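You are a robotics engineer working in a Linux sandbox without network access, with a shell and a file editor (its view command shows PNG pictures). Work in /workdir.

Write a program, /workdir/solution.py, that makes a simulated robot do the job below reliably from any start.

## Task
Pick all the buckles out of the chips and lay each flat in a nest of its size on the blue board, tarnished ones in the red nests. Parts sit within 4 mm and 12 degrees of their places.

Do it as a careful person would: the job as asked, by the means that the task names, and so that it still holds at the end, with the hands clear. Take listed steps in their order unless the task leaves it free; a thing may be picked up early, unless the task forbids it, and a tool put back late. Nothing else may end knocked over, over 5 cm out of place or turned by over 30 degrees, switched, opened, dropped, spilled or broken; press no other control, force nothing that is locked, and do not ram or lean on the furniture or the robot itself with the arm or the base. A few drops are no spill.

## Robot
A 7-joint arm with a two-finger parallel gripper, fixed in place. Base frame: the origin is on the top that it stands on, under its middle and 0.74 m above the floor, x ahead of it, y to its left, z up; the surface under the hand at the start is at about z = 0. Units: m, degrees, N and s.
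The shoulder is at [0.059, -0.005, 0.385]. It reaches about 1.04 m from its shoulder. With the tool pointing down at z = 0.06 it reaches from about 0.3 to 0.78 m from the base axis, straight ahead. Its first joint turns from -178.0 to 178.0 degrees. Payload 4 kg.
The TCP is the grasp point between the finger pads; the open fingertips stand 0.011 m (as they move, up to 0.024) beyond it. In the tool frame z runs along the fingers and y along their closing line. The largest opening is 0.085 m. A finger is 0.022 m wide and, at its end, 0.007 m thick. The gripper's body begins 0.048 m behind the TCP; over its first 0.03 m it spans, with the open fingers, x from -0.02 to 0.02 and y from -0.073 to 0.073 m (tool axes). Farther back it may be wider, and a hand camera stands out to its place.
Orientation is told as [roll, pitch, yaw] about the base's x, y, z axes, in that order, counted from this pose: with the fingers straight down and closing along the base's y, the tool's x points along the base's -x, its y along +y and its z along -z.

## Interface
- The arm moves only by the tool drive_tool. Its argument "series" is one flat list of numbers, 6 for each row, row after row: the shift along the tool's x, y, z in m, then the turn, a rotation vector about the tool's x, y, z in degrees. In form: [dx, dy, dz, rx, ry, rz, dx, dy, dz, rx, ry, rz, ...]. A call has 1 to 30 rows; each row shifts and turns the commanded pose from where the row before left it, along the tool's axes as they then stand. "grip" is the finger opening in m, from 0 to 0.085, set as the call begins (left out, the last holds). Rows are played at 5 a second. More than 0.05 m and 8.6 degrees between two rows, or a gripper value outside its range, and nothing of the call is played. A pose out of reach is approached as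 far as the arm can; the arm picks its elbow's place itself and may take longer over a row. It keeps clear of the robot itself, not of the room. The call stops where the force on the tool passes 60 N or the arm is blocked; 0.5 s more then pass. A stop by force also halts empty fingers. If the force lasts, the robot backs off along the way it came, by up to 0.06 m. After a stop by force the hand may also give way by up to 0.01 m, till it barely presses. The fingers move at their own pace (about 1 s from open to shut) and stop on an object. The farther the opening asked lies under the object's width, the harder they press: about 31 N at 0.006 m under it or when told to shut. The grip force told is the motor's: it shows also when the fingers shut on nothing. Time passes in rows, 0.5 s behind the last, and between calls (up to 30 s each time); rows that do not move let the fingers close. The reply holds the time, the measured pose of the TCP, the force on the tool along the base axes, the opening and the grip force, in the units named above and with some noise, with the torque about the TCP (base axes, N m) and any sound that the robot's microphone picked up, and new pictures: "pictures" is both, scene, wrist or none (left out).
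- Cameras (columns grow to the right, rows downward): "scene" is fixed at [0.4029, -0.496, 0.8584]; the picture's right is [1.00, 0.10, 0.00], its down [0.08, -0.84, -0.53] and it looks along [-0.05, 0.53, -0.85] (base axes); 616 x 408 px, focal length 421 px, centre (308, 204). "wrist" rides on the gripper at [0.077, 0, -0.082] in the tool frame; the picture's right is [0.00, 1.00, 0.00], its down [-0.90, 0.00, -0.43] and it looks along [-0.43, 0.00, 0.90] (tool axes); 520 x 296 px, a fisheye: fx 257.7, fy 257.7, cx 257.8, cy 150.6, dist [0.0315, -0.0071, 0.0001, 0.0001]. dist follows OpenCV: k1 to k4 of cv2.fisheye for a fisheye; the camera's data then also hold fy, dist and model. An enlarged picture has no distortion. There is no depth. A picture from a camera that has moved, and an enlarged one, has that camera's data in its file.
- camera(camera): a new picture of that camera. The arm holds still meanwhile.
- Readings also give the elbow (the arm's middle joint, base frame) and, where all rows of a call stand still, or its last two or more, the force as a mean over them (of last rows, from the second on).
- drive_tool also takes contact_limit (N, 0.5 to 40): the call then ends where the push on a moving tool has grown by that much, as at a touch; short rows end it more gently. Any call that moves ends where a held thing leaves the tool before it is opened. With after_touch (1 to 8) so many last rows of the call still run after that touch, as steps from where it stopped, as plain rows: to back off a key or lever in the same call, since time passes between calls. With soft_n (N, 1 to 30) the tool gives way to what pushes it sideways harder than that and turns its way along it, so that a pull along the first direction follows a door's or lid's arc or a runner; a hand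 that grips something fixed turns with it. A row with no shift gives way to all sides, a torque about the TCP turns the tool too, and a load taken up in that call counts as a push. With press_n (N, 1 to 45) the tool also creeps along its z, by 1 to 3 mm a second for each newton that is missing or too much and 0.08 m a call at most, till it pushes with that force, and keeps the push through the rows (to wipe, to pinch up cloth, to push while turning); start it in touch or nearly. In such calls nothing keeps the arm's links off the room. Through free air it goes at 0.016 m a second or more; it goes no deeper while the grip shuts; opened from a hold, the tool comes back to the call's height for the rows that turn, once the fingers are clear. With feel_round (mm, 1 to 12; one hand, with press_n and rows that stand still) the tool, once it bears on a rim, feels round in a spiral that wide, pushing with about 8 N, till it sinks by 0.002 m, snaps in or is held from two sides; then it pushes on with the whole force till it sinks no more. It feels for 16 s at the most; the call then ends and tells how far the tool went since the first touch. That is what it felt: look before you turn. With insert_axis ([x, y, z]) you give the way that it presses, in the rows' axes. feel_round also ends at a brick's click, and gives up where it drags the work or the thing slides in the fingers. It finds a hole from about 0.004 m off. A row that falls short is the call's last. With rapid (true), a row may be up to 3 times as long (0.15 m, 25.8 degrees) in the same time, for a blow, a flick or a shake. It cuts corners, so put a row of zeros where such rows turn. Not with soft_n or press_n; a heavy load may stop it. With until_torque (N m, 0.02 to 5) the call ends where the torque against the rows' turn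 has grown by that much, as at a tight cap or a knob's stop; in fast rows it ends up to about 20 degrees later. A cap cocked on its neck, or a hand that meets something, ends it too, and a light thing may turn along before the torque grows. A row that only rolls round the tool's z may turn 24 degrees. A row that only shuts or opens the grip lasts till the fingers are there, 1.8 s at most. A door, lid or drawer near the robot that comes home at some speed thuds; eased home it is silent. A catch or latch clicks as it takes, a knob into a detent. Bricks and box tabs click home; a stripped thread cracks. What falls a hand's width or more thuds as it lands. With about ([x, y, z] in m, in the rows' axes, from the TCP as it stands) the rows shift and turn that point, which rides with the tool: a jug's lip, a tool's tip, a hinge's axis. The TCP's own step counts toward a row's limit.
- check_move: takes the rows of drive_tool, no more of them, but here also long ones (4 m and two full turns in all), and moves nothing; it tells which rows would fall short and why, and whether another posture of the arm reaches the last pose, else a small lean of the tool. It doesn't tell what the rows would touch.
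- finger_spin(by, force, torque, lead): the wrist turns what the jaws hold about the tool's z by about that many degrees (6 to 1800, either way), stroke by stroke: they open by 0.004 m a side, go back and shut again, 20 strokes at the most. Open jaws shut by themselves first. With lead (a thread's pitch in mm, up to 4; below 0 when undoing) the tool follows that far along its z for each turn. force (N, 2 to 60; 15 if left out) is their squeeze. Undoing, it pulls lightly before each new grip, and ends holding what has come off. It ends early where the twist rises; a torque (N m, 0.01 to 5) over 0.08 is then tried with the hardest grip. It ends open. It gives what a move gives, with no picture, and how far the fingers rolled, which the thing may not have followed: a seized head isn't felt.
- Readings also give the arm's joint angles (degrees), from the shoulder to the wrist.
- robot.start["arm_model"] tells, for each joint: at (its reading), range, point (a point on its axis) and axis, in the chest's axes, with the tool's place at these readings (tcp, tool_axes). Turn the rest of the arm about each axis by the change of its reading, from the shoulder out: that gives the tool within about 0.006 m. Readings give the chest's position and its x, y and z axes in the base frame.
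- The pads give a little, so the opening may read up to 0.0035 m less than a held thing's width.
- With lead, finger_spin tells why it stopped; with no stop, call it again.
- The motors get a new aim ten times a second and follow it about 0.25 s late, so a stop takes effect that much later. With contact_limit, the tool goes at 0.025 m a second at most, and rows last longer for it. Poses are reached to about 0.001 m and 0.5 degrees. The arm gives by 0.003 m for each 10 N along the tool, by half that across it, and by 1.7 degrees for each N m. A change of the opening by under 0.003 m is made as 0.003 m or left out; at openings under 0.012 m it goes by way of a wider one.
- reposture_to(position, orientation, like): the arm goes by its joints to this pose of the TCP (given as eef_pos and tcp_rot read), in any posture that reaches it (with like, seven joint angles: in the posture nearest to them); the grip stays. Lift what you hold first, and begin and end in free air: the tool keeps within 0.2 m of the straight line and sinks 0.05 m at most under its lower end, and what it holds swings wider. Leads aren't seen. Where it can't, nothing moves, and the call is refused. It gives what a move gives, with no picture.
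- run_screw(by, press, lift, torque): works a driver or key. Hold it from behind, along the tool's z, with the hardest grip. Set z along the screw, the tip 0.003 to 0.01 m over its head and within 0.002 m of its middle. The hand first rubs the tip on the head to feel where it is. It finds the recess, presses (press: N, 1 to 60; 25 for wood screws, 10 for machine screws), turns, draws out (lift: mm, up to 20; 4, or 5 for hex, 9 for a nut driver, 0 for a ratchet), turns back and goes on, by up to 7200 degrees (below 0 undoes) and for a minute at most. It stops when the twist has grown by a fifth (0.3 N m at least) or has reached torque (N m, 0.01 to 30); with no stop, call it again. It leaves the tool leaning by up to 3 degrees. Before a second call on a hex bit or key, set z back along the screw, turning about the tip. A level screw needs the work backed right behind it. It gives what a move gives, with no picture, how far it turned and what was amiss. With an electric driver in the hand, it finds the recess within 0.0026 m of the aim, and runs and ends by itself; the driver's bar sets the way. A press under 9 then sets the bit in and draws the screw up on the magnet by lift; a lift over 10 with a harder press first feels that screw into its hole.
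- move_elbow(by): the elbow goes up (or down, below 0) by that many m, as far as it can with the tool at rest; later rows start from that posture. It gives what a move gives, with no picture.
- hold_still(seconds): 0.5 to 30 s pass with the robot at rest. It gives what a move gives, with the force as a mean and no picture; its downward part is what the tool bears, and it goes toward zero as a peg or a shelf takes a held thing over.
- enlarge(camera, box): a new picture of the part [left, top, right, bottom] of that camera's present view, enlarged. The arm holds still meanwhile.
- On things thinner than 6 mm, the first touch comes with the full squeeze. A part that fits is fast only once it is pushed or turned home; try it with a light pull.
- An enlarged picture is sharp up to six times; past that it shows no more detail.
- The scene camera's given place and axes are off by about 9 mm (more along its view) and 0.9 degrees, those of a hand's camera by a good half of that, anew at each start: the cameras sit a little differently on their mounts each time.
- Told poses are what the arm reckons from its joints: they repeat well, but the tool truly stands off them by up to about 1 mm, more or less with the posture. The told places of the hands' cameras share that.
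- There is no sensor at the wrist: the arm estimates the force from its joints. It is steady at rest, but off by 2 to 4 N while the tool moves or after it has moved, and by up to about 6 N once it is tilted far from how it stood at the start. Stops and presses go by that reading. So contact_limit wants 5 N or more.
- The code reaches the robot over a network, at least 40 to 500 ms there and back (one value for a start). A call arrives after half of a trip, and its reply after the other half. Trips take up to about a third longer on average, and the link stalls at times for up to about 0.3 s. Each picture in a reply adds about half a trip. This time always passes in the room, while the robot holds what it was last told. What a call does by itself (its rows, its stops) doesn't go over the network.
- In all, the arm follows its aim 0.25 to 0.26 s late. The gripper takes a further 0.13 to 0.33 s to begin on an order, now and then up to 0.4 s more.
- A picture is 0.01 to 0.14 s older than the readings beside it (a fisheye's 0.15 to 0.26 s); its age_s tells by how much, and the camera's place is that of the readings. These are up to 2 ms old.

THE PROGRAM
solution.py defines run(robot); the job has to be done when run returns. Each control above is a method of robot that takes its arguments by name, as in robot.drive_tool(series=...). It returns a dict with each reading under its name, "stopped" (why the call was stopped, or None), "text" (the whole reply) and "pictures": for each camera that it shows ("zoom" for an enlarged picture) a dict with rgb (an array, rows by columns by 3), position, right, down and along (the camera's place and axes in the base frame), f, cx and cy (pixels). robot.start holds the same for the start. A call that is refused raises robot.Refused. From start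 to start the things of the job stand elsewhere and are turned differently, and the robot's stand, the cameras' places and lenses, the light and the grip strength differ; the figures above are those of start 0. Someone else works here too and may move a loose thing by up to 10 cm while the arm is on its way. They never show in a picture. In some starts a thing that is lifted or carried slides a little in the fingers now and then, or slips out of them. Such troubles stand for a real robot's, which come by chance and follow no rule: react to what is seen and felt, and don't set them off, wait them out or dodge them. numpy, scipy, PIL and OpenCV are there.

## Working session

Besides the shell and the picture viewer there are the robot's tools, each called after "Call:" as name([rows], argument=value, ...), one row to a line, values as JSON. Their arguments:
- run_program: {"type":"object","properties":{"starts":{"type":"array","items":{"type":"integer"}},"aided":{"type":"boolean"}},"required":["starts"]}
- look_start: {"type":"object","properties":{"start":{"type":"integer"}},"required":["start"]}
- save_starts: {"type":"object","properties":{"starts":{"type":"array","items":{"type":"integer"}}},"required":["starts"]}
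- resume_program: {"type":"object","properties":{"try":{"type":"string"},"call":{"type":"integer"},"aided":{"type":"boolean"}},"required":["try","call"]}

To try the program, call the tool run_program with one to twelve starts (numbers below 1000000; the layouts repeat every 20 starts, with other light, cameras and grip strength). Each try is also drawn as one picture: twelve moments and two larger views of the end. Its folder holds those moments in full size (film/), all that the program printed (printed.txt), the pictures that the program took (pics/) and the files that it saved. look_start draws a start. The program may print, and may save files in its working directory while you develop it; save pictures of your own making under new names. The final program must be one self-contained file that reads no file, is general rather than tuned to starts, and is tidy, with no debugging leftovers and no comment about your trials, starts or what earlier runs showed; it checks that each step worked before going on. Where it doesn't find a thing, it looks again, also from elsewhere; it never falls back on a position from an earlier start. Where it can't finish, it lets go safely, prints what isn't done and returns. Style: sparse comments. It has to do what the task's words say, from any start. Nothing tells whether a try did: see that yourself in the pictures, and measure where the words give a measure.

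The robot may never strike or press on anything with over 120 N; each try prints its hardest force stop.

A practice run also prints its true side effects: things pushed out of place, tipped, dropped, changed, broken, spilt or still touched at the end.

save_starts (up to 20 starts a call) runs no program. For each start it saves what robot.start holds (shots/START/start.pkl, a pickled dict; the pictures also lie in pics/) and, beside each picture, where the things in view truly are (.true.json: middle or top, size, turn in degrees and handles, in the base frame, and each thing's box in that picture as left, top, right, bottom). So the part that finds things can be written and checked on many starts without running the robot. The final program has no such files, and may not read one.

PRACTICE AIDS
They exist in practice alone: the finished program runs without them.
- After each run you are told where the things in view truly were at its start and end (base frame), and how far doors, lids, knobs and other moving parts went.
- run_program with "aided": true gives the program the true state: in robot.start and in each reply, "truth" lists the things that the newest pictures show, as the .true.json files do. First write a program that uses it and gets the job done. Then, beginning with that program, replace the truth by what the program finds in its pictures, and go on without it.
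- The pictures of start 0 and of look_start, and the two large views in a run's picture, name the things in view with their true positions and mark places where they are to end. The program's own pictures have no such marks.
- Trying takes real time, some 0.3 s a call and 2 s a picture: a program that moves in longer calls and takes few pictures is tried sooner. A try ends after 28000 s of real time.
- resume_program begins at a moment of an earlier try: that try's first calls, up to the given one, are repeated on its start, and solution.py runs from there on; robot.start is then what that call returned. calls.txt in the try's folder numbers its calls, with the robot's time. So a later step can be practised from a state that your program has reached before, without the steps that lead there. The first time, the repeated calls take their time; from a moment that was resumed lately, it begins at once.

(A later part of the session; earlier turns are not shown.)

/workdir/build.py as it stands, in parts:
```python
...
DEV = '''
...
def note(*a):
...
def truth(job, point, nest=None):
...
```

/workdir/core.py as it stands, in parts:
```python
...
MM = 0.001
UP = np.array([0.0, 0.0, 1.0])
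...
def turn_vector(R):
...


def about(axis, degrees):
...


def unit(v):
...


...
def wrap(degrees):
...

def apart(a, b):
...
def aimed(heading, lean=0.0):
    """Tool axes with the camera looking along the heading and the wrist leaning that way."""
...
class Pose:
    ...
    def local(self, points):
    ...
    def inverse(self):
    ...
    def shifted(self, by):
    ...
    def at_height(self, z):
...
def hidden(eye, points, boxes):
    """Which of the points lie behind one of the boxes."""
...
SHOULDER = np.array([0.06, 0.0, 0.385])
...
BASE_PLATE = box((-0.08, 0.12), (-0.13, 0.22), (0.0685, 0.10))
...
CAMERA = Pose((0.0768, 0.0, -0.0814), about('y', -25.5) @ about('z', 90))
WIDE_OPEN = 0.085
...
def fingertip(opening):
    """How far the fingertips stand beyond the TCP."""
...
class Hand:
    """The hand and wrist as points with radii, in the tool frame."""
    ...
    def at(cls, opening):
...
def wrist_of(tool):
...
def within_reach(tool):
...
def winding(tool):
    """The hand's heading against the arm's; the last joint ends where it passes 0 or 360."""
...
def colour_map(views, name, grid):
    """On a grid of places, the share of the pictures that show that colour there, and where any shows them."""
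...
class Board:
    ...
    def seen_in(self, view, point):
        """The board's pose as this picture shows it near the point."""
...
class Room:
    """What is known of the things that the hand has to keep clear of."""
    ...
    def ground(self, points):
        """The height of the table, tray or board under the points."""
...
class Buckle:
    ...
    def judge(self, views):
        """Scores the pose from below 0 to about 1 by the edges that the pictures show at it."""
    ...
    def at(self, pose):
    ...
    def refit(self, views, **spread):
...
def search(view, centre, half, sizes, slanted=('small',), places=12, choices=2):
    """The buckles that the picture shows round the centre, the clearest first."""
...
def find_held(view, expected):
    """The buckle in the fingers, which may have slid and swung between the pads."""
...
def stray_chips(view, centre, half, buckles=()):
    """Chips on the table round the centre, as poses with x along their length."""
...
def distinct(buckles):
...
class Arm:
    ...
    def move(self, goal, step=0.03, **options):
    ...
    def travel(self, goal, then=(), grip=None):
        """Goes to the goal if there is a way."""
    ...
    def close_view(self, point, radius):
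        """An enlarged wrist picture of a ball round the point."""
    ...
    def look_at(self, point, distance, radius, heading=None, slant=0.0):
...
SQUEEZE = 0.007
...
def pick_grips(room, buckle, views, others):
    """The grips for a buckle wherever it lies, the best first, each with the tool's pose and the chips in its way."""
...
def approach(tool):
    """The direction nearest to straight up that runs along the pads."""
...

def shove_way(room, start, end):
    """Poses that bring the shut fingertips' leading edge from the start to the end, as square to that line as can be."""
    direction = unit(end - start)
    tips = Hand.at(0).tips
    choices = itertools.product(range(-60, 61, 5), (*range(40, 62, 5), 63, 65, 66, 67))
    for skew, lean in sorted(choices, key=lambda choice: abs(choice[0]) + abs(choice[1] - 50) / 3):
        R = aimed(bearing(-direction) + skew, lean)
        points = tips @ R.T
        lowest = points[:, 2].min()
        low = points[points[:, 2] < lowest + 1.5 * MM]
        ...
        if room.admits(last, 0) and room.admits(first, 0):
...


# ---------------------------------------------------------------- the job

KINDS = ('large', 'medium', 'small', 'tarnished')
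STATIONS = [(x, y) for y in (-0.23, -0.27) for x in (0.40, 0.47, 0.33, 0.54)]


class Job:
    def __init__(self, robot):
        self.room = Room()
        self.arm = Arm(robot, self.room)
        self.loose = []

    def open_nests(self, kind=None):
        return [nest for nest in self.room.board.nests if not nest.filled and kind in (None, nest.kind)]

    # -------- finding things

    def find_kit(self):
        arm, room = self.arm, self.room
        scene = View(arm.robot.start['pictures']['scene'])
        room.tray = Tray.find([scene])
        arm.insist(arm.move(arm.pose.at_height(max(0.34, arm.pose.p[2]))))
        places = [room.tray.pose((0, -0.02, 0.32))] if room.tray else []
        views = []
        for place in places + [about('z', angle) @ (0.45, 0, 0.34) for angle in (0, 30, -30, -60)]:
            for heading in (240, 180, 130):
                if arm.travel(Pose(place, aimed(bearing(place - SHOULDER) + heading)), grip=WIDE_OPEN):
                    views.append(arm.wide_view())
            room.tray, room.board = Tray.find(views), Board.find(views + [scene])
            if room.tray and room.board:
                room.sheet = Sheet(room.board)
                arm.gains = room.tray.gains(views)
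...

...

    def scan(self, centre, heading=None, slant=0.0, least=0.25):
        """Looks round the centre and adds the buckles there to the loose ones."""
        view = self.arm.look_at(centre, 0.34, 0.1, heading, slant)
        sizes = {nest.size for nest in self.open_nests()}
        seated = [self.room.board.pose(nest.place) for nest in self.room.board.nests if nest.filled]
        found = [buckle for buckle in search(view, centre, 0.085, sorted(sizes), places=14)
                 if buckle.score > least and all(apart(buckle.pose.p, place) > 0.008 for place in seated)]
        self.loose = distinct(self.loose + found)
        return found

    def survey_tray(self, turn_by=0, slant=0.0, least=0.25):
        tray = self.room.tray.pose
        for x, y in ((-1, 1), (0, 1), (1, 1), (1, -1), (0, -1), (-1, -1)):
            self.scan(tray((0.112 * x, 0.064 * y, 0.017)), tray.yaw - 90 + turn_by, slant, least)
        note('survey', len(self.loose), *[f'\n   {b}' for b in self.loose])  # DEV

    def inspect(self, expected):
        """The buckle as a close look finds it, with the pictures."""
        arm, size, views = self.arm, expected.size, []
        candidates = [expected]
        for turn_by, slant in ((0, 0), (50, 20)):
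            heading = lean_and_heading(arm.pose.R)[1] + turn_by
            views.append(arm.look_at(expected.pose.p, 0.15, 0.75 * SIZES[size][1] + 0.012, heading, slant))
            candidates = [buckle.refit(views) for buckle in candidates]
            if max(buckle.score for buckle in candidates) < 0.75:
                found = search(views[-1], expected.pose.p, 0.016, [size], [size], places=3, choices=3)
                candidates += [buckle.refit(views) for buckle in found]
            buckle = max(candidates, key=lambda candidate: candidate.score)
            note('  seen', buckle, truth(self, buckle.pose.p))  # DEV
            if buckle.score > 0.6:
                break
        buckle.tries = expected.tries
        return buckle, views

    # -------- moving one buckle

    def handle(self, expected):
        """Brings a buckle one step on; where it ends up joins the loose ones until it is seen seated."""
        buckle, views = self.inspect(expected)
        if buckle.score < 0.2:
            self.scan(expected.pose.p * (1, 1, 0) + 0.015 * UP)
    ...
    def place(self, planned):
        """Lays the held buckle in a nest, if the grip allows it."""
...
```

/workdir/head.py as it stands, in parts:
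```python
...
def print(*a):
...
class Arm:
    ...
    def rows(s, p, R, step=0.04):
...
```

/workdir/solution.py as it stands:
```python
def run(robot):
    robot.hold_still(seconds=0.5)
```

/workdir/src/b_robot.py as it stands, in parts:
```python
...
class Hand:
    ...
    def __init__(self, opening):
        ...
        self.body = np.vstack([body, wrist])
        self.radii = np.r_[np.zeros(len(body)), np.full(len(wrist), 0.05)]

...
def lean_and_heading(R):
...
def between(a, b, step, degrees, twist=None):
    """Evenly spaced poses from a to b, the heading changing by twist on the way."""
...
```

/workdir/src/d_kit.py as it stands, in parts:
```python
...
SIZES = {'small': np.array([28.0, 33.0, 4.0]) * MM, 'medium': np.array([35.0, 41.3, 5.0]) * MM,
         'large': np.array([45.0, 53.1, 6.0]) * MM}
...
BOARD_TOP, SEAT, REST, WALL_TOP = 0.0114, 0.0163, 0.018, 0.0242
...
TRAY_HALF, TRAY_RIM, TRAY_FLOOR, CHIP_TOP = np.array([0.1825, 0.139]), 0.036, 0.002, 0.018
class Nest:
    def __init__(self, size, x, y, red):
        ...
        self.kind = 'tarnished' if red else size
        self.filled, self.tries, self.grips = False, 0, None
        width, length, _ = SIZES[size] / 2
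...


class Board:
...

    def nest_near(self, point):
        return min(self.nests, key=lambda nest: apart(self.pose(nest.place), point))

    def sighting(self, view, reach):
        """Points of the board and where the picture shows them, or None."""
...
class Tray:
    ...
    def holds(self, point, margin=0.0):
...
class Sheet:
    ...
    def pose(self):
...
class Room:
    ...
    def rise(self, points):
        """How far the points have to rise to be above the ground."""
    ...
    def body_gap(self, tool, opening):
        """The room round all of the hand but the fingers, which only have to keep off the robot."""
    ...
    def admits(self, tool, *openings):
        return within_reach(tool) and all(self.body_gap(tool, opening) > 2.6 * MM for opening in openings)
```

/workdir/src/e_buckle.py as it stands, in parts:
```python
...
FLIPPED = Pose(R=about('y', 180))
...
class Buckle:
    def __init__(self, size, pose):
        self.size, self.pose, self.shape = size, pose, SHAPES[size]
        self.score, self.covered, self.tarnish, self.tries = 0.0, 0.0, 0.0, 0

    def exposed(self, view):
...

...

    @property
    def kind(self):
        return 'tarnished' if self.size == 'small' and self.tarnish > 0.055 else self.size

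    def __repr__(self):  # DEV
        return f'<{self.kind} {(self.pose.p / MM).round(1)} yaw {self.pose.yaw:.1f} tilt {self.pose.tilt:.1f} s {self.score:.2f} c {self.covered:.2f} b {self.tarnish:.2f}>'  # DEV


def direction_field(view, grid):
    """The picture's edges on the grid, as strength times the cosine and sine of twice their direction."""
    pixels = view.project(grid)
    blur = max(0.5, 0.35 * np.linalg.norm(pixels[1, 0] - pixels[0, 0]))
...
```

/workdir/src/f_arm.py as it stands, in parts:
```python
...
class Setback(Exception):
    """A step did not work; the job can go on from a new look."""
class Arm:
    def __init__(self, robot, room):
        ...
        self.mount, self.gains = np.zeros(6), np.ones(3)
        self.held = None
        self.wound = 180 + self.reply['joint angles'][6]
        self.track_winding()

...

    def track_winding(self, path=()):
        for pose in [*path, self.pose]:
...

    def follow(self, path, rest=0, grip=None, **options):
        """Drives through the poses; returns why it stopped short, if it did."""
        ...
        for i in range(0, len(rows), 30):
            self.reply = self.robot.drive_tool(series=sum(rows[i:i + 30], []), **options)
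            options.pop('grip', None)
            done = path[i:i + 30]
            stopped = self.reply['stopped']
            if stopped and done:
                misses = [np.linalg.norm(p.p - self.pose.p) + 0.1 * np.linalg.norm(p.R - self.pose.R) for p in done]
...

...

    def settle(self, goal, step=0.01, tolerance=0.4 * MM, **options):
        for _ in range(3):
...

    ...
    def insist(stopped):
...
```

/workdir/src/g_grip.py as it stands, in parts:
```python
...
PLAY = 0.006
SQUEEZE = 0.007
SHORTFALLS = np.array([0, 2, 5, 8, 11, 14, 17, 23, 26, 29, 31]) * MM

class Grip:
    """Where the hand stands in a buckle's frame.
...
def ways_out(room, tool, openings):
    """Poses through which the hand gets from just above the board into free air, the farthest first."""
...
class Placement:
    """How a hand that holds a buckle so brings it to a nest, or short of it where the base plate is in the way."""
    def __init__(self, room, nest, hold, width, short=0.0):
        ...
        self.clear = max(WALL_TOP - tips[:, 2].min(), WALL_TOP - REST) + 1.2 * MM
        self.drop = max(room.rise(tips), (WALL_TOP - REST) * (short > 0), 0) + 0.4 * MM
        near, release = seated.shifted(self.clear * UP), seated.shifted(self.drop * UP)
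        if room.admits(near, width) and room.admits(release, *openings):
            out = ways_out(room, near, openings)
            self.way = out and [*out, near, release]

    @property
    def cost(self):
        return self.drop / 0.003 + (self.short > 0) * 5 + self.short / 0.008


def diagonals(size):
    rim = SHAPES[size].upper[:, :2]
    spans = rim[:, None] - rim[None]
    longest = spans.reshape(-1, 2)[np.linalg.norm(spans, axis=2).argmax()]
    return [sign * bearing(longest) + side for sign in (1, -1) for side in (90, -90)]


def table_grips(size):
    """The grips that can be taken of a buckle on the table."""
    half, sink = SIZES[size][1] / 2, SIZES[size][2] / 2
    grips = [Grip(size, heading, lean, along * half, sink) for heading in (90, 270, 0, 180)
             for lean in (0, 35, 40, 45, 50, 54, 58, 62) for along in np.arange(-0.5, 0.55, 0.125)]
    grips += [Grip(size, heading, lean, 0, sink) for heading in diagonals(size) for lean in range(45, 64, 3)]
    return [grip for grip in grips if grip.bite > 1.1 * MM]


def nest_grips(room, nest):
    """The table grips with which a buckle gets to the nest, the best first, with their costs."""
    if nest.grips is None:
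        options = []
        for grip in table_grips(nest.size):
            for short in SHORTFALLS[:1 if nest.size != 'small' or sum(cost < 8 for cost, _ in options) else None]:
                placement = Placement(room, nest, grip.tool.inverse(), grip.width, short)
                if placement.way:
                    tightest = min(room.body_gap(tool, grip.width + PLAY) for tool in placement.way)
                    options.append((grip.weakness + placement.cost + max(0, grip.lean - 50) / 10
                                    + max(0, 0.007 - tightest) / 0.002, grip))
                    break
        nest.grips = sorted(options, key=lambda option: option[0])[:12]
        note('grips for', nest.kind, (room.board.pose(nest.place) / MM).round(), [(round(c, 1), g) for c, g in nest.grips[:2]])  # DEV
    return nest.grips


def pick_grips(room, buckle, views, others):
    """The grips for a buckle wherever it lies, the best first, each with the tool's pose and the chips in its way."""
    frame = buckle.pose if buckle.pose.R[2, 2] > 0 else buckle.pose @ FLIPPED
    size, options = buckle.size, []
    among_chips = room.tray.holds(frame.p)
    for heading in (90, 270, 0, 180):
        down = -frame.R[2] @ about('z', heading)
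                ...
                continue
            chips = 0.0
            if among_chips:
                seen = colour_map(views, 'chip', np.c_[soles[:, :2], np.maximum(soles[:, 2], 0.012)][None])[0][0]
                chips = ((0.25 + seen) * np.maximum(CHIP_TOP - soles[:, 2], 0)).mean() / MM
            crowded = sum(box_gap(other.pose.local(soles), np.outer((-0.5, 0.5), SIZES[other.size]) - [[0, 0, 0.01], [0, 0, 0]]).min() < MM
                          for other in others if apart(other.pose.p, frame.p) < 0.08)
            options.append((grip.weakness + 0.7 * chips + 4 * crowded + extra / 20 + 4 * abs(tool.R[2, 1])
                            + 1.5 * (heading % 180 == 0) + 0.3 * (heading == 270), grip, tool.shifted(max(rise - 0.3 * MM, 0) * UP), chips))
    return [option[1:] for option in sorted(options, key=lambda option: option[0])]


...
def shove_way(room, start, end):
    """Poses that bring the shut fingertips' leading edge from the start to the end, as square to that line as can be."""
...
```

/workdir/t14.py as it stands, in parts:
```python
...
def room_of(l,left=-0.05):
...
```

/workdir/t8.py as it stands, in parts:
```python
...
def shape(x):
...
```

```bash
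cd /workdir && cp -r src src_011 && python3 - <<'E'
import re
def sub(f,a,b,n=1):
    s=open(f).read(); assert a in s,(f,a); open(f,'w').write(s.replace(a,b) if n==0 else s.replace(a,b,n))
K='src/d_kit.py'; A='src/f_arm.py'; G='src/g_grip.py'; B='src/e_buckle.py'; R='src/b_robot.py'
sub(R,'np.full(len(wrist), 0.05)','np.full(len(wrist), 0.048)')
sub(K,'self.filled, self.tries, self.grips = False, 0, None','self.buckle, self.tries, self.grips = None, 0, None')
sub(K,'''    def nest_near(self, point):
        return min(self.nests, key=lambda nest: apart(self.pose(nest.place), point))

''','')
sub(K,'> 2.6 * MM for opening','> 2.2 * MM for opening')
sub(B,'''        self.score, self.covered, self.tarnish, self.tries = 0.0, 0.0, 0.0, 0
''','''        self.score, self.covered, self.tarnish = 0.0, 0.0, 0.0
        self.tries, self.clean = 0, False
''')
sub(B,'''    @property
    def kind(self):''','''    @property
    def face_up(self):
        return self.pose.R[2, 2] > 0

    @property
    def frame(self):
        """The pose with z on the side that is up."""
        return self.pose if self.face_up else self.pose @ FLIPPED

    @property
    def kind(self):''')
# arm
sub(A,'''        self.held = None
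''','''        self.held, self.held_width = None, 0.0
        self.way_back = []
''')
sub(A,'''    def track_winding(self''','''    @property
    def lost(self):
        return self.held is not None and self.opening < self.held_width - 3.5 * MM

    def track_winding(self''')
sub(A,'''            self.reply = self.robot.drive_tool(series=sum(rows[i:i + 30], []), **options)
''','''            try:
                self.reply = self.robot.drive_tool(series=sum(rows[i:i + 30], []), **options)
            except self.robot.Refused as refusal:
                raise Setback(refusal)
''')
sub(A,'''            stopped = self.reply['stopped']
''','''            stopped = self.reply['stopped'] or ('the buckle has slipped out' if self.lost else None)
''')
sub(A,'''    def settle(self, goal''','''    def move_through(self, stops, step=0.012, **options):
        return self.follow([p for a, b in zip([self.pose, *stops], stops) for p in between(a, b, step, 6)], **options)

    def back_out(self):
        """Leaves a narrow place by the way noted for it."""
        if self.way_back:
            self.insist(self.move_through(self.way_back))
            self.way_back = []

    def settle(self, goal''')
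# grips
s=open(G).read()
s=s.replace("SHORTFALLS = np.array([0, 2, 5, 8, 11, 14, 17, 23, 26, 29, 31]) * MM","SHORTFALLS = np.array([0, 5, 8, 11, 14, 23, 26, 29, 36, 40, 44]) * MM")
s=s.replace('''        self.drop = max(room.rise(tips), (WALL_TOP - REST) * (short > 0), 0) + 0.4 * MM
        near, release = seated.shifted(self.clear * UP), seated.shifted(self.drop * UP)
        if room.admits(near, width) and room.admits(release, *openings):
            out = ways_out(room, near, openings)
            self.way = out and [*out, near, release]

    @property
    def cost(self):
        return self.drop / 0.003 + (self.short > 0) * 5 + self.short / 0.008
''','''        self.drop = max(room.rise(tips), (WALL_TOP - REST) * (short > 0), 0) + 0.4 * MM
        near, release = seated.shifted(self.clear * UP), seated.shifted(self.drop * UP)
        if room.admits(near, width) and room.admits(release, *openings):
            out = ways_out(room, near, openings)
            if out:
                self.way = [*out, near, release]
                tightest = min(room.body_gap(tool, width + PLAY) for tool in self.way)
                self.cost = (self.drop / 0.003 + (short > 0) * 5 + (short > 0.032) * 1 + short / 0.008
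                             + max(0, 0.006 - tightest) / MM)


def best_placement_in(room, nest, hold, width):
    """The cheapest placement, or None. Only small buckles are laid short: they bridge the walls."""
    options = []
    for short in SHORTFALLS if nest.size == 'small' else [0]:
        placement = Placement(room, nest, hold, width, short)
        options += [placement] * bool(placement.way)
        if options and (len(options) == 3 or options[0].cost < 7):
            break
    return min(options, key=lambda option: option.cost, default=None)
''')
a=s.index('def table_grips'); b=s.index('def pick_grips')
s=s[:a]+'''def table_grips(size):
    """The grips that can be taken of a buckle on the table, the firmest first."""
    half, sink = SIZES[size][1] / 2, SIZES[size][2] / 2
    grips = [Grip(size, heading, lean, along * half, sink) for heading in (90, 270, 0, 180)
             for lean in (0, 35, 40, 44, 47, 50, 54, 58, 62) for along in np.arange(-0.375, 0.55, 0.125)]
    grips += [Grip(size, heading + off, lean, 0, sink) for heading in diagonals(size) for off in (-4, 0, 4)
              for lean in range(39, 64, 4)]
    return sorted((grip for grip in grips if grip.bite > 1.1 * MM), key=lambda grip: grip.weakness)


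def nest_grips(room, nest):
    """The table grips with which a buckle gets to the nest, the best first, with their costs."""
    if nest.grips is None:
        options = []
        for grip in table_grips(nest.size):
            if len(options) > 5 and grip.weakness > min(cost for cost, _ in options) + 1:
                break
            placement = best_placement_in(room, nest, grip.tool.inverse(), grip.width)
            if placement:
                options.append((grip.weakness + placement.cost + max(0, grip.lean - 50) / 10, grip))
        nest.grips = sorted(options, key=lambda option: option[0])[:12]
        note('grips for', nest.kind, (nest.place[:2] / MM).round(), [(round(c, 1), g) for c, g in nest.grips[:1]])  # DEV
    return nest.grips


'''+s[b:]
s=s.replace('''    frame = buckle.pose if buckle.pose.R[2, 2] > 0 else buckle.pose @ FLIPPED
    size, options = buckle.size, []
    among_chips = room.tray.holds(frame.p)
''','''    frame, size, options = buckle.frame, buckle.size, []
    unseen = 0.25 * room.tray.holds(frame.p)
''')
s=s.replace('''            chips = 0.0
            if among_chips:
                seen = colour_map(views, 'chip', np.c_[soles[:, :2], np.maximum(soles[:, 2], 0.012)][None])[0][0]
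                chips = ((0.25 + seen) * np.maximum(CHIP_TOP - soles[:, 2], 0)).mean() / MM
''','''            seen = colour_map(views, 'chip', np.c_[soles[:, :2], np.maximum(soles[:, 2], 0.012)][None])[0][0]
            chips = ((unseen + seen) * np.maximum(CHIP_TOP - soles[:, 2], 0)).mean() / MM
''')
s=s.replace('''            options.append((grip.weakness + 0.7 * chips + 4 * crowded + extra / 20 + 4 * abs(tool.R[2, 1])
                            + 1.5 * (heading % 180 == 0) + 0.3 * (heading == 270), grip, tool.shifted(max(rise - 0.3 * MM, 0) * UP), chips))
''','''            cost = (grip.weakness + 0.7 * chips + 4 * crowded + extra / 20 + 4 * abs(tool.R[2, 1])
                    + 1.5 * (heading % 180 == 0) + 0.3 * (heading == 270) + 0.3 * abs(along))
            options.append((cost, grip, tool.shifted(max(rise - 0.3 * MM, 0) * UP), chips))
''')
open(G,'w').write(s)
E
python3 build.py core; cat > t20.py <<'E'
from t14 import *
import time
for l,idx,left in (('A',(0,1,2,4,5,8,12),-0.15),('A',(0,1),-0.03),('C',(2,),-0.05),('E',(1,2),-0.05),('D',(0,1,2,4,5,6,8,12),-0.05),('D',(0,1),-0.15)):
    r=room_of(l,left)
    for i in idx:
        n=r.board.nests[i]; t=time.time(); print(l,i,left,end=' '); gs=nest_grips(r,n)
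        if gs:
            g=gs[0][1]; p=best_placement_in(r,n,g.tool.inverse(),g.width); sh=p.short
            out=['     short',round(sh/MM),'drop',round(p.drop/MM,1),'gap',round(min(r.body_gap(t,g.width+PLAY) for t in p.way)/MM,1),round(time.time()-t,1),'s']
            if sh>0:
                seat=r.board.pose@n.seat
                for y0,y1 in ((sh+0.0215,max(sh+0.0005,0.0168)),(0.035,0.0168),(0.035,0.019)):
                    a,b=(seat((0,y,0))*(1,1,0)+(WALL_TOP+0.0005)*UP for y in (y0,y1))
                    w=next(shove_way(r,a,b),None)
                    out+=['| shove',w and (int(np.degrees(np.linalg.norm(lean_and_heading(w[0].R)[0])).round()),round(wrap(lean_and_heading(w[0].R)[1]-seat.yaw-90)))]
            print(*out)
E
time python3 t20.py | sed 's/grips for//; s/ sink 2.0//'
```

```text
A 0 -0.15  small [-108.  -94.] [(14.4, <grip h 141 lean 39 along 0.0 bite 1.3 span 1.1>)]
     short 26 drop 6.6 gap 7.0 2.8 s | shove (50, 15) | shove (55, 20) | shove (50, 20)
A 1 -0.15  small [-36. -94.] [(16.6, <grip h 39 lean 63 along 0.0 bite 1.1 span 1.1>)]
     short 29 drop 6.6 gap 5.6 2.7 s | shove (55, -40) | shove (60, -45) | shove (60, -40)
A 2 -0.15  tarnished [ 36. -94.] [(5.9, <grip h 39 lean 43 along 0.0 bite 1.4 span 1.7>)]
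     short 0 drop 6.6 gap 17.3 4.4 s
A 4 -0.15  small [-108.  -42.] [(2.3, <grip h 90 lean 44 along 2.1 bite 2.2 span 4.5>)]
     short 0 drop 0.4 gap 6.4 2.4 s
A 5 -0.15  small [-36. -42.] [(5.9, <grip h 39 lean 51 along 0.0 bite 1.5 span 1.7>)]
     short 0 drop 6.6 gap 11.0 4.6 s
A 8 -0.15  medium [-108.   16.] [(0.9, <grip h 90 lean 35 along 0.0 sink 2.5 bite 3.1 span 6.3>)]
     short 0 drop 0.4 gap 22.9 0.6 s
A 12 -0.15  large [-108.   86.] [(0.1, <grip h 90 lean 0 along 0.0 sink 3.0 bite 5.4 span 21.6>)]
     short 0 drop 0.4 gap 31.3 0.4 s
A 0 -0.03  small [-108.  -94.] [(14.4, <grip h 141 lean 39 along 0.0 bite 1.3 span 1.1>)]
     short 26 drop 6.6 gap 7.0 3.6 s | shove (66, 0) | shove (65, 10) | shove (63, 10)
A 1 -0.03  small [-36. -94.] [(16.6, <grip h 39 lean 63 along 0.0 bite 1.1 span 1.1>)]
     short 29 drop 6.6 gap 5.6 2.7 s | shove (55, -40) | shove (60, -45) | shove (60, -40)
C 2 -0.05  tarnished [ 36. -94.] [(4.8, <grip h 90 lean 50 along 6.2 bite 2.2 span 4.5>)]
     short 0 drop 4.4 gap 5.2 5.2 s
E 1 -0.05  small [-36. -94.] [(5.9, <grip h 141 lean 43 along 0.0 bite 1.4 span 1.7>)]
     short 0 drop 6.6 gap 10.9 5.4 s
E 2 -0.05  tarnished [ 36. -94.] [(5.2, <grip h 90 lean 54 along 2.1 bite 2.3 span 5.0>)]
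     short 0 drop 1.4 gap 3.6 4.9 s
D 0 -0.05  small [-108.  -94.] [(14.0, <grip h 90 lean 62 along 4.1 bite 2.5 span 5.0>)]
     short 29 drop 6.6 gap 7.3 3.7 s | shove (55, 0) | shove (63, 0) | shove (63, 0)
D 1 -0.05  small [-36. -94.] [(15.6, <grip h 90 lean 44 along 6.2 bite 2.3 span 4.5>)]
     short 40 drop 6.6 gap 6.0 2.8 s | shove (50, 15) | shove None | shove (66, 15)
D 2 -0.05  tarnished [ 36. -94.] [(6.1, <grip h 0 lean 35 along 4.1 bite 1.3 span 1.7>)]
     short 0 drop 6.6 gap 7.2 3.3 s
D 4 -0.05  small [-108.  -42.] [(1.9, <grip h 90 lean 50 along -2.1 bite 2.5 span 5.0>)]
     short 0 drop 0.4 gap 12.3 1.9 s
D 5 -0.05  small [-36. -42.] [(2.0, <grip h 90 lean 40 along 2.1 bite 2.4 span 5.0>)]
     short 0 drop 0.4 gap 10.5 1.8 s
D 6 -0.05  small [ 36. -42.] [(2.0, <grip h 90 lean 40 along 2.1 bite 2.4 span 5.0>)]
     short 0 drop 0.4 gap 10.5 1.9 s
D 8 -0.05  medium [-108.   16.] [(0.9, <grip h 90 lean 35 along 0.0 sink 2.5 bite 3.1 span 6.3>)]
     short 0 drop 0.4 gap 22.9 0.7 s
D 12 -0.05  large [-108.   86.] [(0.1, <grip h 90 lean 0 along 0.0 sink 3.0 bite 5.4 span 21.6>)]
     short 0 drop 0.4 gap 31.3 0.6 s
D 0 -0.15  small [-108.  -94.] [(16.8, <grip h 90 lean 44 along 8.2 bite 2.0 span 3.9>)]
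     short 44 drop 6.6 gap 6.1 2.6 s | shove (45, 0) | shove None | shove None
D 1 -0.15  small [-36. -94.] [(15.6, <grip h 90 lean 44 along 6.2 bite 2.3 span 4.5>)]
     short 40 drop 6.6 gap 6.0 2.9 s | shove None | shove None | shove None
real	1m5.214s
user	1m5.162s
sys	0m0.096s
```

```bash
cd /workdir && python3 - <<'E'
old=open('src/h_job.py').read()
a=old.index('    def find_kit'); b=old.index('    def scan(')
kit=old[a:b]
new='''# ---------------------------------------------------------------- the job

KINDS = ('large', 'medium', 'small', 'tarnished')
STATIONS = [(x, y) for y in (-0.23, -0.27) for x in (0.40, 0.47, 0.33, 0.54)]
MOST_TRIES = 12
HIGHEST_DROP = 0.011


class Job:
    def __init__(self, robot):
        self.room = Room()
        self.arm = Arm(robot, self.room)
        self.loose = []
        self.littered = False

    def open_nests(self, kind=None):
        return [nest for nest in self.room.board.nests if not nest.buckle and kind in (None, nest.kind)]

    def free_nests(self, kind):
        """The open nests that no loose buckle lies on."""
        board = self.room.board
        return [nest for nest in self.open_nests(kind) if not any(
            (np.abs(board.pose.local(b.pose(b.shape.rim))[:, :2] - nest.place[:2]) < nest.half - MM).all(1).any()
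            for b in self.loose)]

    def on_table(self, buckle):
        return self.room.ground(buckle.pose.p[None])[0] == 0

    # -------- finding things

'''+kit+'''    def scan(self, centre, heading=None, slant=0.0, least=0.25):
        """Looks round the centre and adds the buckles there to the loose ones; tells whether any was new."""
        room, centre = self.room, np.array([*centre[:2], 0.0])
        centre[2] = 0.017 if room.ground(centre[None])[0] else 0.003
        try:
            view = self.arm.look_at(centre, 0.34, 0.1, heading, slant)
        except Setback:
            return False
        sizes = {nest.size for nest in self.open_nests()} if room.tray.holds(centre, 0.05) else SIZES
        known = self.loose + [nest.buckle for nest in room.board.nests if nest.buckle]
        found = [buckle for buckle in search(view, centre, 0.085, sorted(sizes), places=14)
                 if buckle.score > (least if room.tray.holds(buckle.pose.p) else 0.45)
                 and not any(other.size == buckle.size and apart(other.pose.p, buckle.pose.p) < 0.008 for other in known)]
        self.loose = distinct(self.loose + found)
        return any(buckle in self.loose for buckle in found)

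    def scan_round(self, point):
        """Looks for a buckle that has left this place."""
        for shift in ((0, 0), (1, 1), (1, -1), (-1, 1), (-1, -1)):
            if self.scan(point[:2] + 0.075 * np.array(shift)):
                return

    def survey_tray(self, turn_by=0, slant=0.0, least=0.25):
        tray = self.room.tray.pose
        for x, y in ((-1, 1), (0, 1), (1, 1), (1, -1), (0, -1), (-1, -1)):
            self.scan(tray((0.112 * x, 0.064 * y, 0)), tray.yaw - 90 + turn_by, slant, least)
        note('survey', len(self.loose), *[f'\\n   {b}' for b in self.loose])  # DEV

    def survey_table(self):
        """Looks over the board and the table round it and the tray."""
        room = self.room
        places = [room.board.pose((x, y, 0)) for x in np.arange(-0.24, 0.7, 0.16) for y in (0.08, -0.08, -0.24)]
        for place in sorted(places, key=lambda place: apart(place, room.board.pose((0.15, -0.05, 0)))):
            if len(self.loose) < len(self.open_nests()) and not room.tray.holds(place, 0.04) and np.hypot(*place[:2]) > 0.15:
                self.scan(place)

    def rake(self, offset):
        """Draws the shut fingers through the chips, which brings buried buckles up."""
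        arm, tray = self.arm, self.room.tray.pose
        for y in np.arange(-0.09, 0.1, 0.045) + offset:
            first, last = (Pose(tray((x, y, fingertip(0) + 0.008)), aimed(tray.yaw - 90)) for x in (-0.13, 0.13))
            if arm.travel(first.shifted(0.03 * UP), [first, last], grip=0):
                arm.move(first, 0.004, contact_limit=10)
                arm.move(last, 0.005, contact_limit=15)
                arm.insist(arm.move(arm.pose.shifted(0.035 * UP)))

    def look_for_buckles(self, round_number):
        if round_number >= 3:
            self.rake(0.011 * (-1) ** round_number)
        self.survey_tray(-70 * (round_number % 3), 15 * (round_number % 3), 0.2 if round_number else 0.25)
        if round_number in (1, 3):
            self.survey_table()

    def inspect(self, expected):
        """The buckle as close looks find it, with the pictures."""
        arm, size, views = self.arm, expected.size, []
        candidates = [expected]
        looks = [(0, 0), (50, 20), (-100, 20)]
        for turn_by, slant in looks[expected.tries // 3 % 2:][:2]:
            heading = lean_and_heading(arm.pose.R)[1] + turn_by
            views.append(arm.look_at(expected.pose.p, 0.15, 0.75 * SIZES[size][1] + 0.012, heading, slant))
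            candidates = [buckle.refit(views) for buckle in candidates]
            if max(buckle.score for buckle in candidates) < 0.75:
                found = search(views[-1], expected.pose.p, 0.018, [size], [size], places=3, choices=3)
                candidates += [expected.at(buckle.pose).refit(views) for buckle in found]
            buckle = max(candidates, key=lambda candidate: candidate.score)
            note('  seen', buckle, truth(self, buckle.pose.p))  # DEV
            if buckle.score > 0.6:
                break
        return buckle, views

    def examine(self, buckle, views):
        """A buckle on the table, with a slanted look for the side that is up and for chips at it."""
        radius = 0.75 * SIZES[buckle.size][1] + 0.02
        views.append(self.arm.look_at(buckle.pose.p, 0.15, radius, buckle.pose.yaw + 90 + 180 * (
            abs(wrap(buckle.pose.yaw + 90 - lean_and_heading(self.arm.pose.R)[1])) > 90), 35))
        up, down = (buckle.at(pose).refit(views) for pose in (buckle.frame, buckle.frame @ FLIPPED))
        buckle = down if down.score > up.score + 0.02 else up
        chips = stray_chips(views[-1], buckle.pose.p, radius + 0.01, [buckle])
        self.littered |= bool(chips)
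        buckle.clean = (buckle.frame.tilt < 6 and
                        all(apart(chip.p, buckle.pose.p) > 0.65 * SIZES[buckle.size][1] + 0.015 for chip in chips))
        note('  examined', buckle, 'up', round(up.score, 2), 'down', round(down.score, 2), 'chips', len(chips), 'clean', buckle.clean)  # DEV
        if buckle.clean:
            level = Pose((*buckle.pose.p[:2], SIZES[buckle.size][2] / 2), about('z', buckle.frame.yaw))
            buckle.pose = level if buckle.face_up else level @ FLIPPED
        return buckle

    # -------- moving one buckle

    def handle(self, expected):
        """Brings a buckle one step on; wherever it ends up it is among the loose ones until it is seen seated."""
        room, board = self.room, self.room.board
        expected.tries += 1
        buckle, views = self.inspect(expected)
        self.loose.remove(expected)
        if buckle.score < (0.2 if room.tray.holds(buckle.pose.p) else 0.35):
            if expected.score > 0.35:
                self.scan_round(expected.pose.p)
            return
        self.loose.append(buckle)
        for nest in self.open_nests(buckle.kind):
            if apart(board.pose(nest.place), buckle.pose.p) > 0.048:
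                continue
            lying = (board.seen_in(views[-1], buckle.pose.p) @ nest.seat).inverse() @ buckle.pose
            note('  by nest', (nest.place[:2] / MM).round(), (lying.p / MM).round(1), round(lying.yaw, 1), round(lying.tilt, 1), truth(self, buckle.pose.p, nest))  # DEV
            if np.hypot(*lying.p[:2]) < 4 * MM and abs(lying.p[2]) < 2.5 * MM and lying.tilt < 6 and abs(lying.yaw) < 8:
                nest.buckle = buckle
                self.loose.remove(buckle)
                return
            if self.shove(buckle, nest, lying):
                return
        if self.on_table(buckle):
            self.loose[-1] = buckle = self.examine(buckle, views)
        if self.open_nests(buckle.kind):
            nest = self.pick(buckle, views)
            if not (self.arm.held.clean and buckle.face_up and self.place(nest)):
                self.set_down()

    def target(self, kind):
        """The free nest of that kind that is easiest to reach and has been tried least."""
        nests = [nest for nest in self.free_nests(kind) if nest_grips(self.room, nest)]
        return min(nests, key=lambda nest: (nest.tries // 3, nest.grips[0][0]), default=None)

    def grip_options(self, buckle, views):
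        """Grips with their tool poses and the nest that they are meant for, the best first."""
        if self.on_table(buckle) and buckle.clean:
            nest = self.target(buckle.kind)
            if not buckle.face_up:
                grips = [Grip(buckle.size, heading, 62, 0, SIZES[buckle.size][2] / 2) for heading in (90, 270)]
                yield from ((None, grip, buckle.frame @ grip.tool) for grip in grips)
            elif nest:
                grips = [grip for cost, grip in nest.grips if cost < nest.grips[0][0] + 2]
                skip = nest.tries // 2 % len(grips)
                yield from ((nest, grip, buckle.pose @ grip.tool) for grip in grips[skip:] + grips[:skip])
        others = [other for other in self.loose if other is not buckle]
        options = pick_grips(self.room, buckle, views, others)
        for grip, tool, _ in options[4 * (buckle.misses % 4):][:90:3]:
            yield None, grip, tool

    def pick(self, buckle, views):
        """Lifts the buckle; returns the nest that the grip was chosen for, if any."""
        arm, room = self.arm, self.room
        for nest, grip, tool in self.grip_options(buckle, views):
            hover = tool.shifted(0.035 * approach(tool))
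            if (room.admits(tool, grip.width, grip.width + PLAY) and room.admits(hover, grip.width + PLAY)
                    and arm.travel(hover, [tool], grip.width + 0.03)):
                break
        else:
            raise Setback('no grip in reach')
        note('  grip', grip, 'for', nest and (nest.place[:2] / MM).round())  # DEV
        view = arm.close_view(buckle.pose.p, 0.75 * SIZES[buckle.size][1] + 0.008)
        again = buckle.refit([view], shift=0.002, depth=0.0005, tilt=0.03)
        note('  again', again)  # DEV
        if again.score < 0.35 * buckle.score:
            raise Setback('the buckle has moved')
        shift = (again.pose.p - buckle.pose.p) * (1, 1, 0)
        tool, lying = tool.shifted(shift), buckle.pose.shifted(shift)
        above = tool.shifted(0.012 * approach(tool))
        arm.way_back = [hover]
        arm.insist(arm.move(above, 0.012, rest=1, grip=grip.width + PLAY))
        arm.settle(above)
        arm.move(tool, 0.003, rest=2, contact_limit=16)
        arm.grip(grip.width - SQUEEZE)
        note('  closed', round(arm.opening / MM, 1), 'of', round(grip.width / MM, 1), 'high', round((arm.pose.p - tool.p) @ approach(tool) / MM, 1))  # DEV
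        if abs(arm.opening - grip.width) > 1.6 * MM:
            arm.grip(max(grip.width, arm.opening) + PLAY)
            buckle.misses += 1
            raise Setback('the fingers missed')
        hold = arm.pose.inverse() @ lying
        self.loose.remove(buckle)
        arm.held, arm.held_width = buckle.at(Pose(hold.p * (1, 0, 1), hold.R)), arm.opening
        in_tray = room.tray.holds(lying.p)
        if in_tray:
            arm.held.clean = (buckle.undisturbed and buckle.covered < 0.02
                              and tool(Hand.at(grip.width).soles)[:, 2].min() > CHIP_TOP - 0.5 * MM)
        arm.back_out()
        if in_tray and not arm.held.clean:
            self.shed()
        self.check_hold(0.15)
        return nest

    def shed(self):
        """Tips the held buckle over the tray, so that chips on it fall back."""
        arm, room = self.arm, self.room
        start, centre = arm.pose, arm.pose(arm.held.pose.p)
        inside = room.tray.pose(room.tray.pose.local(centre).clip((-0.12, -0.08, 0.05), (0.12, 0.08, 0.05)))
        for slope, turn_by in itertools.product((55, -40), (0, 45, -45, 90, -90, 135, -135, 180)):
            R = aimed(lean_and_heading(start.R)[1] + turn_by, np.clip(flat_lean(arm.held.frame_in_hand) + slope, -40, 60))
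            tipped = Pose(inside - R @ arm.held.pose.p, R)
            if (abs(R[2] @ arm.held.pose.R[:, 2]) < 0.8 and room.admits(tipped, arm.opening)
                    and 10 < winding(tipped) < 350 and arm.travel(tipped)):
                arm.insist(arm.follow([tipped.shifted(s * 0.006 * R[:, 0]) for s in (1, -1, 1, -1, 0)], rest=2))
                return

    def check_hold(self, doubt):
        """Measures where the buckle sits in the fingers; a change has to gain more score than doubt."""
        arm = self.arm
        expected = arm.held.at(arm.pose @ arm.held.pose)
        view = arm.close_view(expected.pose.p + 0.012 * arm.pose.R[:, 2], 0.75 * SIZES[expected.size][1] + 0.016)
        seen = expected.refit([view], depth=0.001)
        if seen.score < 0.7:
            seen = max(seen, find_held(view, expected), key=lambda buckle: buckle.score)
        change = expected.pose.inverse() @ seen.pose  # DEV
        note('  held', seen, 'was', round(expected.judge([view]).score, 2), 'change', (change.p / MM).round(1), np.degrees(turn_vector(change.R)).round(1), truth(self, seen.pose.p))  # DEV
        if seen.score < 0.2:
            raise Setback('no buckle shows in the fingers')
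        if seen.score > max(0.3, expected.judge([view]).score + doubt):
            arm.held.pose = arm.pose.inverse() @ seen.pose
        return view

    def place(self, planned):
        """Lays the held buckle in a nest, or short of it, if the grip allows it."""
        arm, room = self.arm, self.room
        if planned:
            options = [best_placement_in(room, planned, arm.held.pose, arm.opening)]
        else:
            options = [Placement(room, nest, arm.held.pose, arm.opening) for nest in self.free_nests(arm.held.kind)]
            options = sorted((p for p in options if p.way and p.drop < HIGHEST_DROP), key=lambda p: p.cost)
        placement = next((p for p in options if p and arm.travel(p.way[0], p.way[1:])), None)
        if placement is None:
            return False
        nest, (free, far, near, _) = placement.nest, placement.way
        nest.tries += 1
        note('  place', nest.kind, (nest.place[:2] / MM).round(), 'drop', round(placement.drop / MM, 1), 'short', placement.short)  # DEV
        rim = arm.held.pose(arm.held.shape.rim[::4])
        look = next((pose for pose in between(near, far, 0.005, 6) + [free]
                     if not hidden(pose(CAMERA.p), pose(rim), [BASE_PLATE]).any()), free)
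        arm.way_back = [far, free]
        arm.insist(arm.move_through([far, look], rest=2))
        view = self.check_hold(0)
        board = room.board.seen_in(view, room.board.pose(nest.place))
        note('  board off', ((room.board.pose.local(board(nest.place)) - nest.place) / MM).round(1))  # DEV
        placement = best_placement_in(room, nest, arm.held.pose, arm.opening)
        if placement is None or placement.drop > HIGHEST_DROP:
            arm.back_out()
            return False
        note('  final drop', round(placement.drop / MM, 1), 'short', placement.short, 'gap', round(min(room.body_gap(t, arm.opening + PLAY) for t in placement.way) / MM, 1))  # DEV
        correction = np.clip(board(nest.place) - room.board.pose(nest.place), -1.5 * MM, 1.5 * MM) * (1, 1, 0)
        free, far, near, release = (pose.shifted(correction) for pose in placement.way)
        on_the_way = min(between(near, far, 0.005, 6), key=lambda pose: np.linalg.norm(pose.p - arm.pose.p))
        arm.way_back = [on_the_way, far, free]
        arm.insist(arm.move_through([on_the_way, near], 0.004, rest=1, contact_limit=10))
        arm.way_back = [near, far, free]
        arm.settle(near, 0.004, 0.3 * MM, contact_limit=8)
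        if placement.drop < placement.clear - 0.3 * MM:
            arm.move(release, 0.002, rest=2, contact_limit=8)
        note('  release off', ((arm.pose.p - release.p) / MM).round(1))  # DEV
        self.release(room.board.pose @ placement.seat)
        return True

    def release(self, pose):
        arm = self.arm
        self.loose.append(arm.held.at(pose))
        arm.held = None
        arm.grip(arm.opening + PLAY)
        arm.back_out()

    def set_down(self):
        """Lays the held buckle on the table, face up if it can be, and turned for the grip that it needs next."""
        arm, room, held = self.arm, self.room, self.arm.held
        nest = self.target(held.kind)
        next_grip = nest.grips[0][1] if nest else Grip(held.size, 90, 0, 0, SIZES[held.size][2] / 2)
        for side in (Pose(), FLIPPED):
            hold = held.pose @ side
            excess = np.clip(flat_lean(hold), -48, 62) - flat_lean(hold)
            if abs(excess) < 78:
                break
            next_grip = Grip(held.size, 90, 62, 0, SIZES[held.size][2] / 2)
        tipped = Pose(hold.p, about('y', -excess) @ hold.R)
        options = []
        for (x, y), yaw in itertools.product(STATIONS, range(0, 360, 15)):
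            lying = Pose(room.board.pose((x, y, SIZES[held.size][2] / 2)), about('z', yaw))
            tool, regrip = lying @ tipped.inverse(), lying @ next_grip.tool
            if (all(apart(other.pose.p, lying.p) > 0.07 for other in self.loose) and within_reach(tool)
                    and room.admits(regrip, next_grip.width + 0.03)):
                span = np.linalg.norm(wrist_of(regrip) - SHOULDER)
                cost = (abs(winding(tool) - arm.wound) / 150 + abs(winding(regrip) - winding(tool)) / 150
                        + abs(span - 0.45) / 0.1 + 5 * (not 25 < winding(regrip) < 345)
                        + 5 * (apart(arm.tip, lying.p) < 0.06))
                options.append((cost, len(options), lying, tool))
        hand = Hand.at(arm.opening + PLAY)
        for _, _, lying, tool in sorted(options)[:60:3]:
            points = np.vstack([tool(hand.soles), tool(held.pose(held.shape.rim)), tool(hand.body) - 0.005 * UP])
            tool = tool.shifted((room.rise(points) + 0.5 * MM) * UP)
            hover = tool.shifted(0.035 * UP)
            if room.admits(tool, arm.opening + PLAY) and arm.travel(hover, [tool]):
                note('  set down', 'excess', round(excess), 'flat lean', round(flat_lean(hold)))  # DEV
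                arm.way_back = [hover]
                arm.insist(arm.move(tool.shifted(0.006 * UP), 0.012))
                arm.move(tool, 0.002, rest=2, contact_limit=8)
                self.release(lying @ side)
                return
        raise Setback('no place to lay it down')

    def shove(self, buckle, nest, lying):
        """Pushes a buckle that lies short of its nest toward it with the shut fingers."""
        arm, room = self.arm, self.room
        if not (lying.p[1] > 1.5 * MM and abs(lying.p[0]) < 0.008 and abs(lying.yaw) < 30 and lying.tilt < 40
                and lying.p[2] > 1.5 * MM):
            return False
        seat, half = room.board.pose @ nest.seat, SIZES[nest.size][1] / 2
        steer = np.clip(half * np.radians(lying.yaw) + lying.p[0], -0.005, 0.005)
        contact, tail = lying((steer, half, 0)), lying(buckle.shape.rim)[:, 1].max()
        for spare in (0.5 * MM, 1.5 * MM, 2.5 * MM):
            last = max(half + spare, tail - 0.016)
            start, end = seat((contact[0], tail + 0.005, 0)), seat((steer, last, 0))
            for free, far, first, final in itertools.islice(shove_ways(room, start, end), 6):
                if arm.travel(free, [far, first, final], grip=0):
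                    note('  shove', round(tail / MM, 1), 'to', round(last / MM, 1), 'lean', np.degrees(np.linalg.norm(lean_and_heading(free.R)[0])).round(), 'skew', round(wrap(lean_and_heading(free.R)[1] - seat.yaw - 90)), 'gap', round(room.body_gap(final, 0) / MM, 1))  # DEV
                    buckle.pose = seat @ Pose((0, last - half, 0))
                    arm.way_back = [far, free]
                    arm.insist(arm.move_through([far, first], rest=1))
                    arm.way_back = [first, far, free]
                    arm.settle(first)
                    arm.move(final, 0.002, rest=2, contact_limit=8)
                    arm.back_out()
                    return True
        return False

    # -------- keeping order

    def put_back(self):
        """Lets go of whatever the fingers hold low over a free part of the tray."""
        arm, tray = self.arm, self.room.tray.pose
        spots = [tray((x, y, CHIP_TOP)) for x in np.linspace(-0.11, 0.11, 5) for y in (-0.07, 0, 0.07)]
        spots.sort(key=lambda spot: (any(apart(spot, b.pose.p) < 0.06 for b in self.loose), apart(spot, arm.tip)))
        below = arm.held.pose(arm.held.shape.rim)[:, 2].max() if arm.held else 0
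        for spot, turn_by in itertools.product(spots[:4], (0, 90, -90)):
            height = max(below, fingertip(arm.opening)) + 0.01
            if arm.travel(Pose(spot + height * UP, aimed(lean_and_heading(arm.pose.R)[1] + turn_by))):
                break
        held, arm.held = arm.held, None
        if held:
            held.undisturbed = False
            self.loose.append(held.at((arm.pose @ held.pose).at_height(CHIP_TOP)))
        arm.grip(arm.opening + 0.02)
        arm.move(arm.pose.shifted(0.03 * UP))

    def return_chip(self, chip):
        arm, room = self.arm, self.room
        near = stray_chips(arm.look_at(chip.p, 0.16, 0.045), chip.p, 0.035, self.loose)
        for chip, turn_by in itertools.product(sorted(near, key=lambda c: apart(c.p, chip.p))[:1], (0, 180, 90, 270)):
            tool = Pose(chip.at_height(fingertip(0.01) + 0.7 * MM).p, aimed(chip.yaw + turn_by))
            hover = tool.shifted(0.04 * UP)
            if room.rise(tool(Hand.at(0.03).tips)) < 0 and room.admits(tool, 0.03) and arm.travel(hover, [tool], 0.03):
                arm.way_back = [hover]
                arm.move(tool, 0.005, rest=2, contact_limit=10)
                arm.grip(0.003)
                note('  chip', (chip.p / MM).round(), 'width', round(arm.opening / MM, 1))  # DEV
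                arm.back_out()
                if arm.opening > 0.004:
                    self.put_back()
                return

    def tidy(self):
        """Puts chips that came along with a buckle back in the tray; tells whether none is left."""
        self.littered = False
        for x in (0.33, 0.52):
            centre = self.room.board.pose((x, -0.25, 0))
            for _ in range(10):
                chips = stray_chips(self.arm.look_at(centre, 0.32, 0.15), centre, 0.14, self.loose)
                note('TIDY', [(c.p / MM).round() for c in chips])  # DEV
                if not chips:
                    break
                for chip in chips:
                    self.attempt(self.return_chip, chip)
            else:
                return False
        return True

    def recover(self):
        """Gets the hand empty and into free air."""
        arm = self.arm
        place, lost = arm.tip, arm.lost
        if lost:
            arm.held = None
        arm.way_back, way = [], arm.way_back
        if way:
            arm.move_through(way, 0.006, contact_limit=15)
        if arm.held:
            self.put_back()
        elif lost:
            self.scan_round(place)

    def attempt(self, step, *arguments):
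        try:
            return step(*arguments)
        except Setback as setback:
            note('SETBACK', str(setback)[:100])  # DEV
        for _ in range(3):
            try:
                return self.recover()
            except Setback as setback:
                note('SETBACK again', str(setback)[:100])  # DEV

    def work(self):
        while self.open_nests():
            buckles = [buckle for buckle in self.loose if buckle.tries < MOST_TRIES]
            if not buckles or self.steps > MOST_STEPS:
                return
            self.steps += 1
            buckle = min(buckles, key=lambda b: (b.tries // 6, self.room.tray.holds(b.pose.p), b.misses,
                                                 KINDS.index(b.kind), -b.score))
            if self.littered and not self.on_table(buckle):
                self.attempt(self.tidy)
            note('HANDLE', buckle, 'open', len(self.open_nests()))  # DEV
            self.attempt(self.handle, buckle)

    def recheck(self):
        """Looks at every seated buckle once more."""
        self.loose = [buckle for buckle in self.loose if not self.room.tray.holds(buckle.pose.p)]
        for nest in self.room.board.nests:
            buckle, nest.buckle = nest.buckle, None
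            buckle.tries = 0
            self.loose.append(buckle)
            self.attempt(self.handle, buckle)
        self.work()

    def retire(self):
        arm = self.arm
        if arm.held:
            arm.held = None
            arm.grip(arm.opening + PLAY)
        heading = lean_and_heading(arm.pose.R)[1]
        if not any(arm.travel(Pose(self.room.tray.pose((0, -0.05, 0.25)), aimed(heading + turn_by)), grip=WIDE_OPEN)
                   for turn_by in (0, 90, -90)):
            arm.move(arm.pose.shifted(0.05 * UP), contact_limit=10)

    def run(self):
        try:
            self.find_kit()
        except Setback as setback:
            print(f'Nothing was done: {setback}.')
            return
        for round_number in range(6):
            self.attempt(self.look_for_buckles, round_number)
            self.work()
            if not self.open_nests():
                self.recheck()
            if not self.open_nests():
                break
        tidy = self.attempt(self.tidy)
        self.attempt(self.retire)
        if self.open_nests():
            print('Not done: no buckle is seated in these nests:', ', '.join(nest.kind for nest in self.open_nests()))
        if not tidy:
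            print('Not done: chips may still lie on the table.')


def run(robot):
    Job(robot).run()
'''
new=new.replace("        self.littered = False\n\n    def open_nests","        self.littered, self.steps = False, 0\n\n    def open_nests").replace("MOST_TRIES = 12","MOST_TRIES, MOST_STEPS = 14, 200")
new=new.replace("flat_lean(arm.held.frame_in_hand)","wrap(2 * flat_lean(arm.held.pose)) / 2")
open('src/h_job.py','w').write(new)
def sub(f,a,b,n=1):
    s=open(f).read(); assert a in s,(f,a); open(f,'w').write(s.replace(a,b,n))
G='src/g_grip.py'
s=open(G).read(); a=s.index('def shove_way')
s=s[:a]+'''def flat_lean(hold):
    """The lean of the hand at which a buckle held so lies level."""
    return np.degrees(np.arctan2(hold.R[0, 2], -hold.R[2, 2]))


def shove_ways(room, start, end):
    """Poses that bring the shut fingertips' leading edge from the start to the end, as square to that line as can be."""
    start, end = start * (1, 1, 0), end * (1, 1, 0)
    direction, tips = unit(end - start), Hand.at(0).tips
    choices = itertools.product(range(-60, 61, 5), (40, 45, 50, 55, 58, 61, 63, 65, 66, 67))
    ways = []
    for skew, lean in choices:
        R = aimed(room.board.pose.yaw + 90 + skew, lean)
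        points = tips @ R.T
        lowest = points[:, 2].min()
        low = points[points[:, 2] < lowest + 1.5 * MM]
        lead = low[low @ direction > (low @ direction).max() - 0.6 * MM].mean(0)
        first, last = (Pose(point - (lead[0], lead[1], lowest - WALL_TOP - 0.5 * MM), R) for point in (start, end))
        if room.admits(last, 0) and room.admits(first, 0):
            tightest = min(room.body_gap(pose, 0) for pose in (first, last))
            ways.append((abs(skew) + abs(lean - 50) / 3 + 4 * max(0, 6 - tightest / MM), len(ways), first, last))
    for _, _, first, last in sorted(ways):
        out = ways_out(room, first, (0,))
        if out:
            yield [*out, first, last]


'''
open(G,'w').write(s)
sub('src/e_buckle.py','''        self.tries, self.clean = 0, False
''','''        self.tries, self.misses = 0, 0
        self.clean = False  # known to be face up and free of chips
        self.undisturbed = True
''')
E
python3 build.py core; python3 - <<'E'
from core import *
for lean in (0,40,-30):
    g=Grip('small',90,lean,0,0.002); h=g.tool.inverse(); print(lean,flat_lean(h),flat_lean(h@FLIPPED), flat_lean(Pose(h.p,about('y',-10)@h.R)))
E
```

```text
0 0.0 -180.0 10.0
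40 40.0 -140.0 50.0
-30 -29.999999999999996 150.0 -19.999999999999996
```

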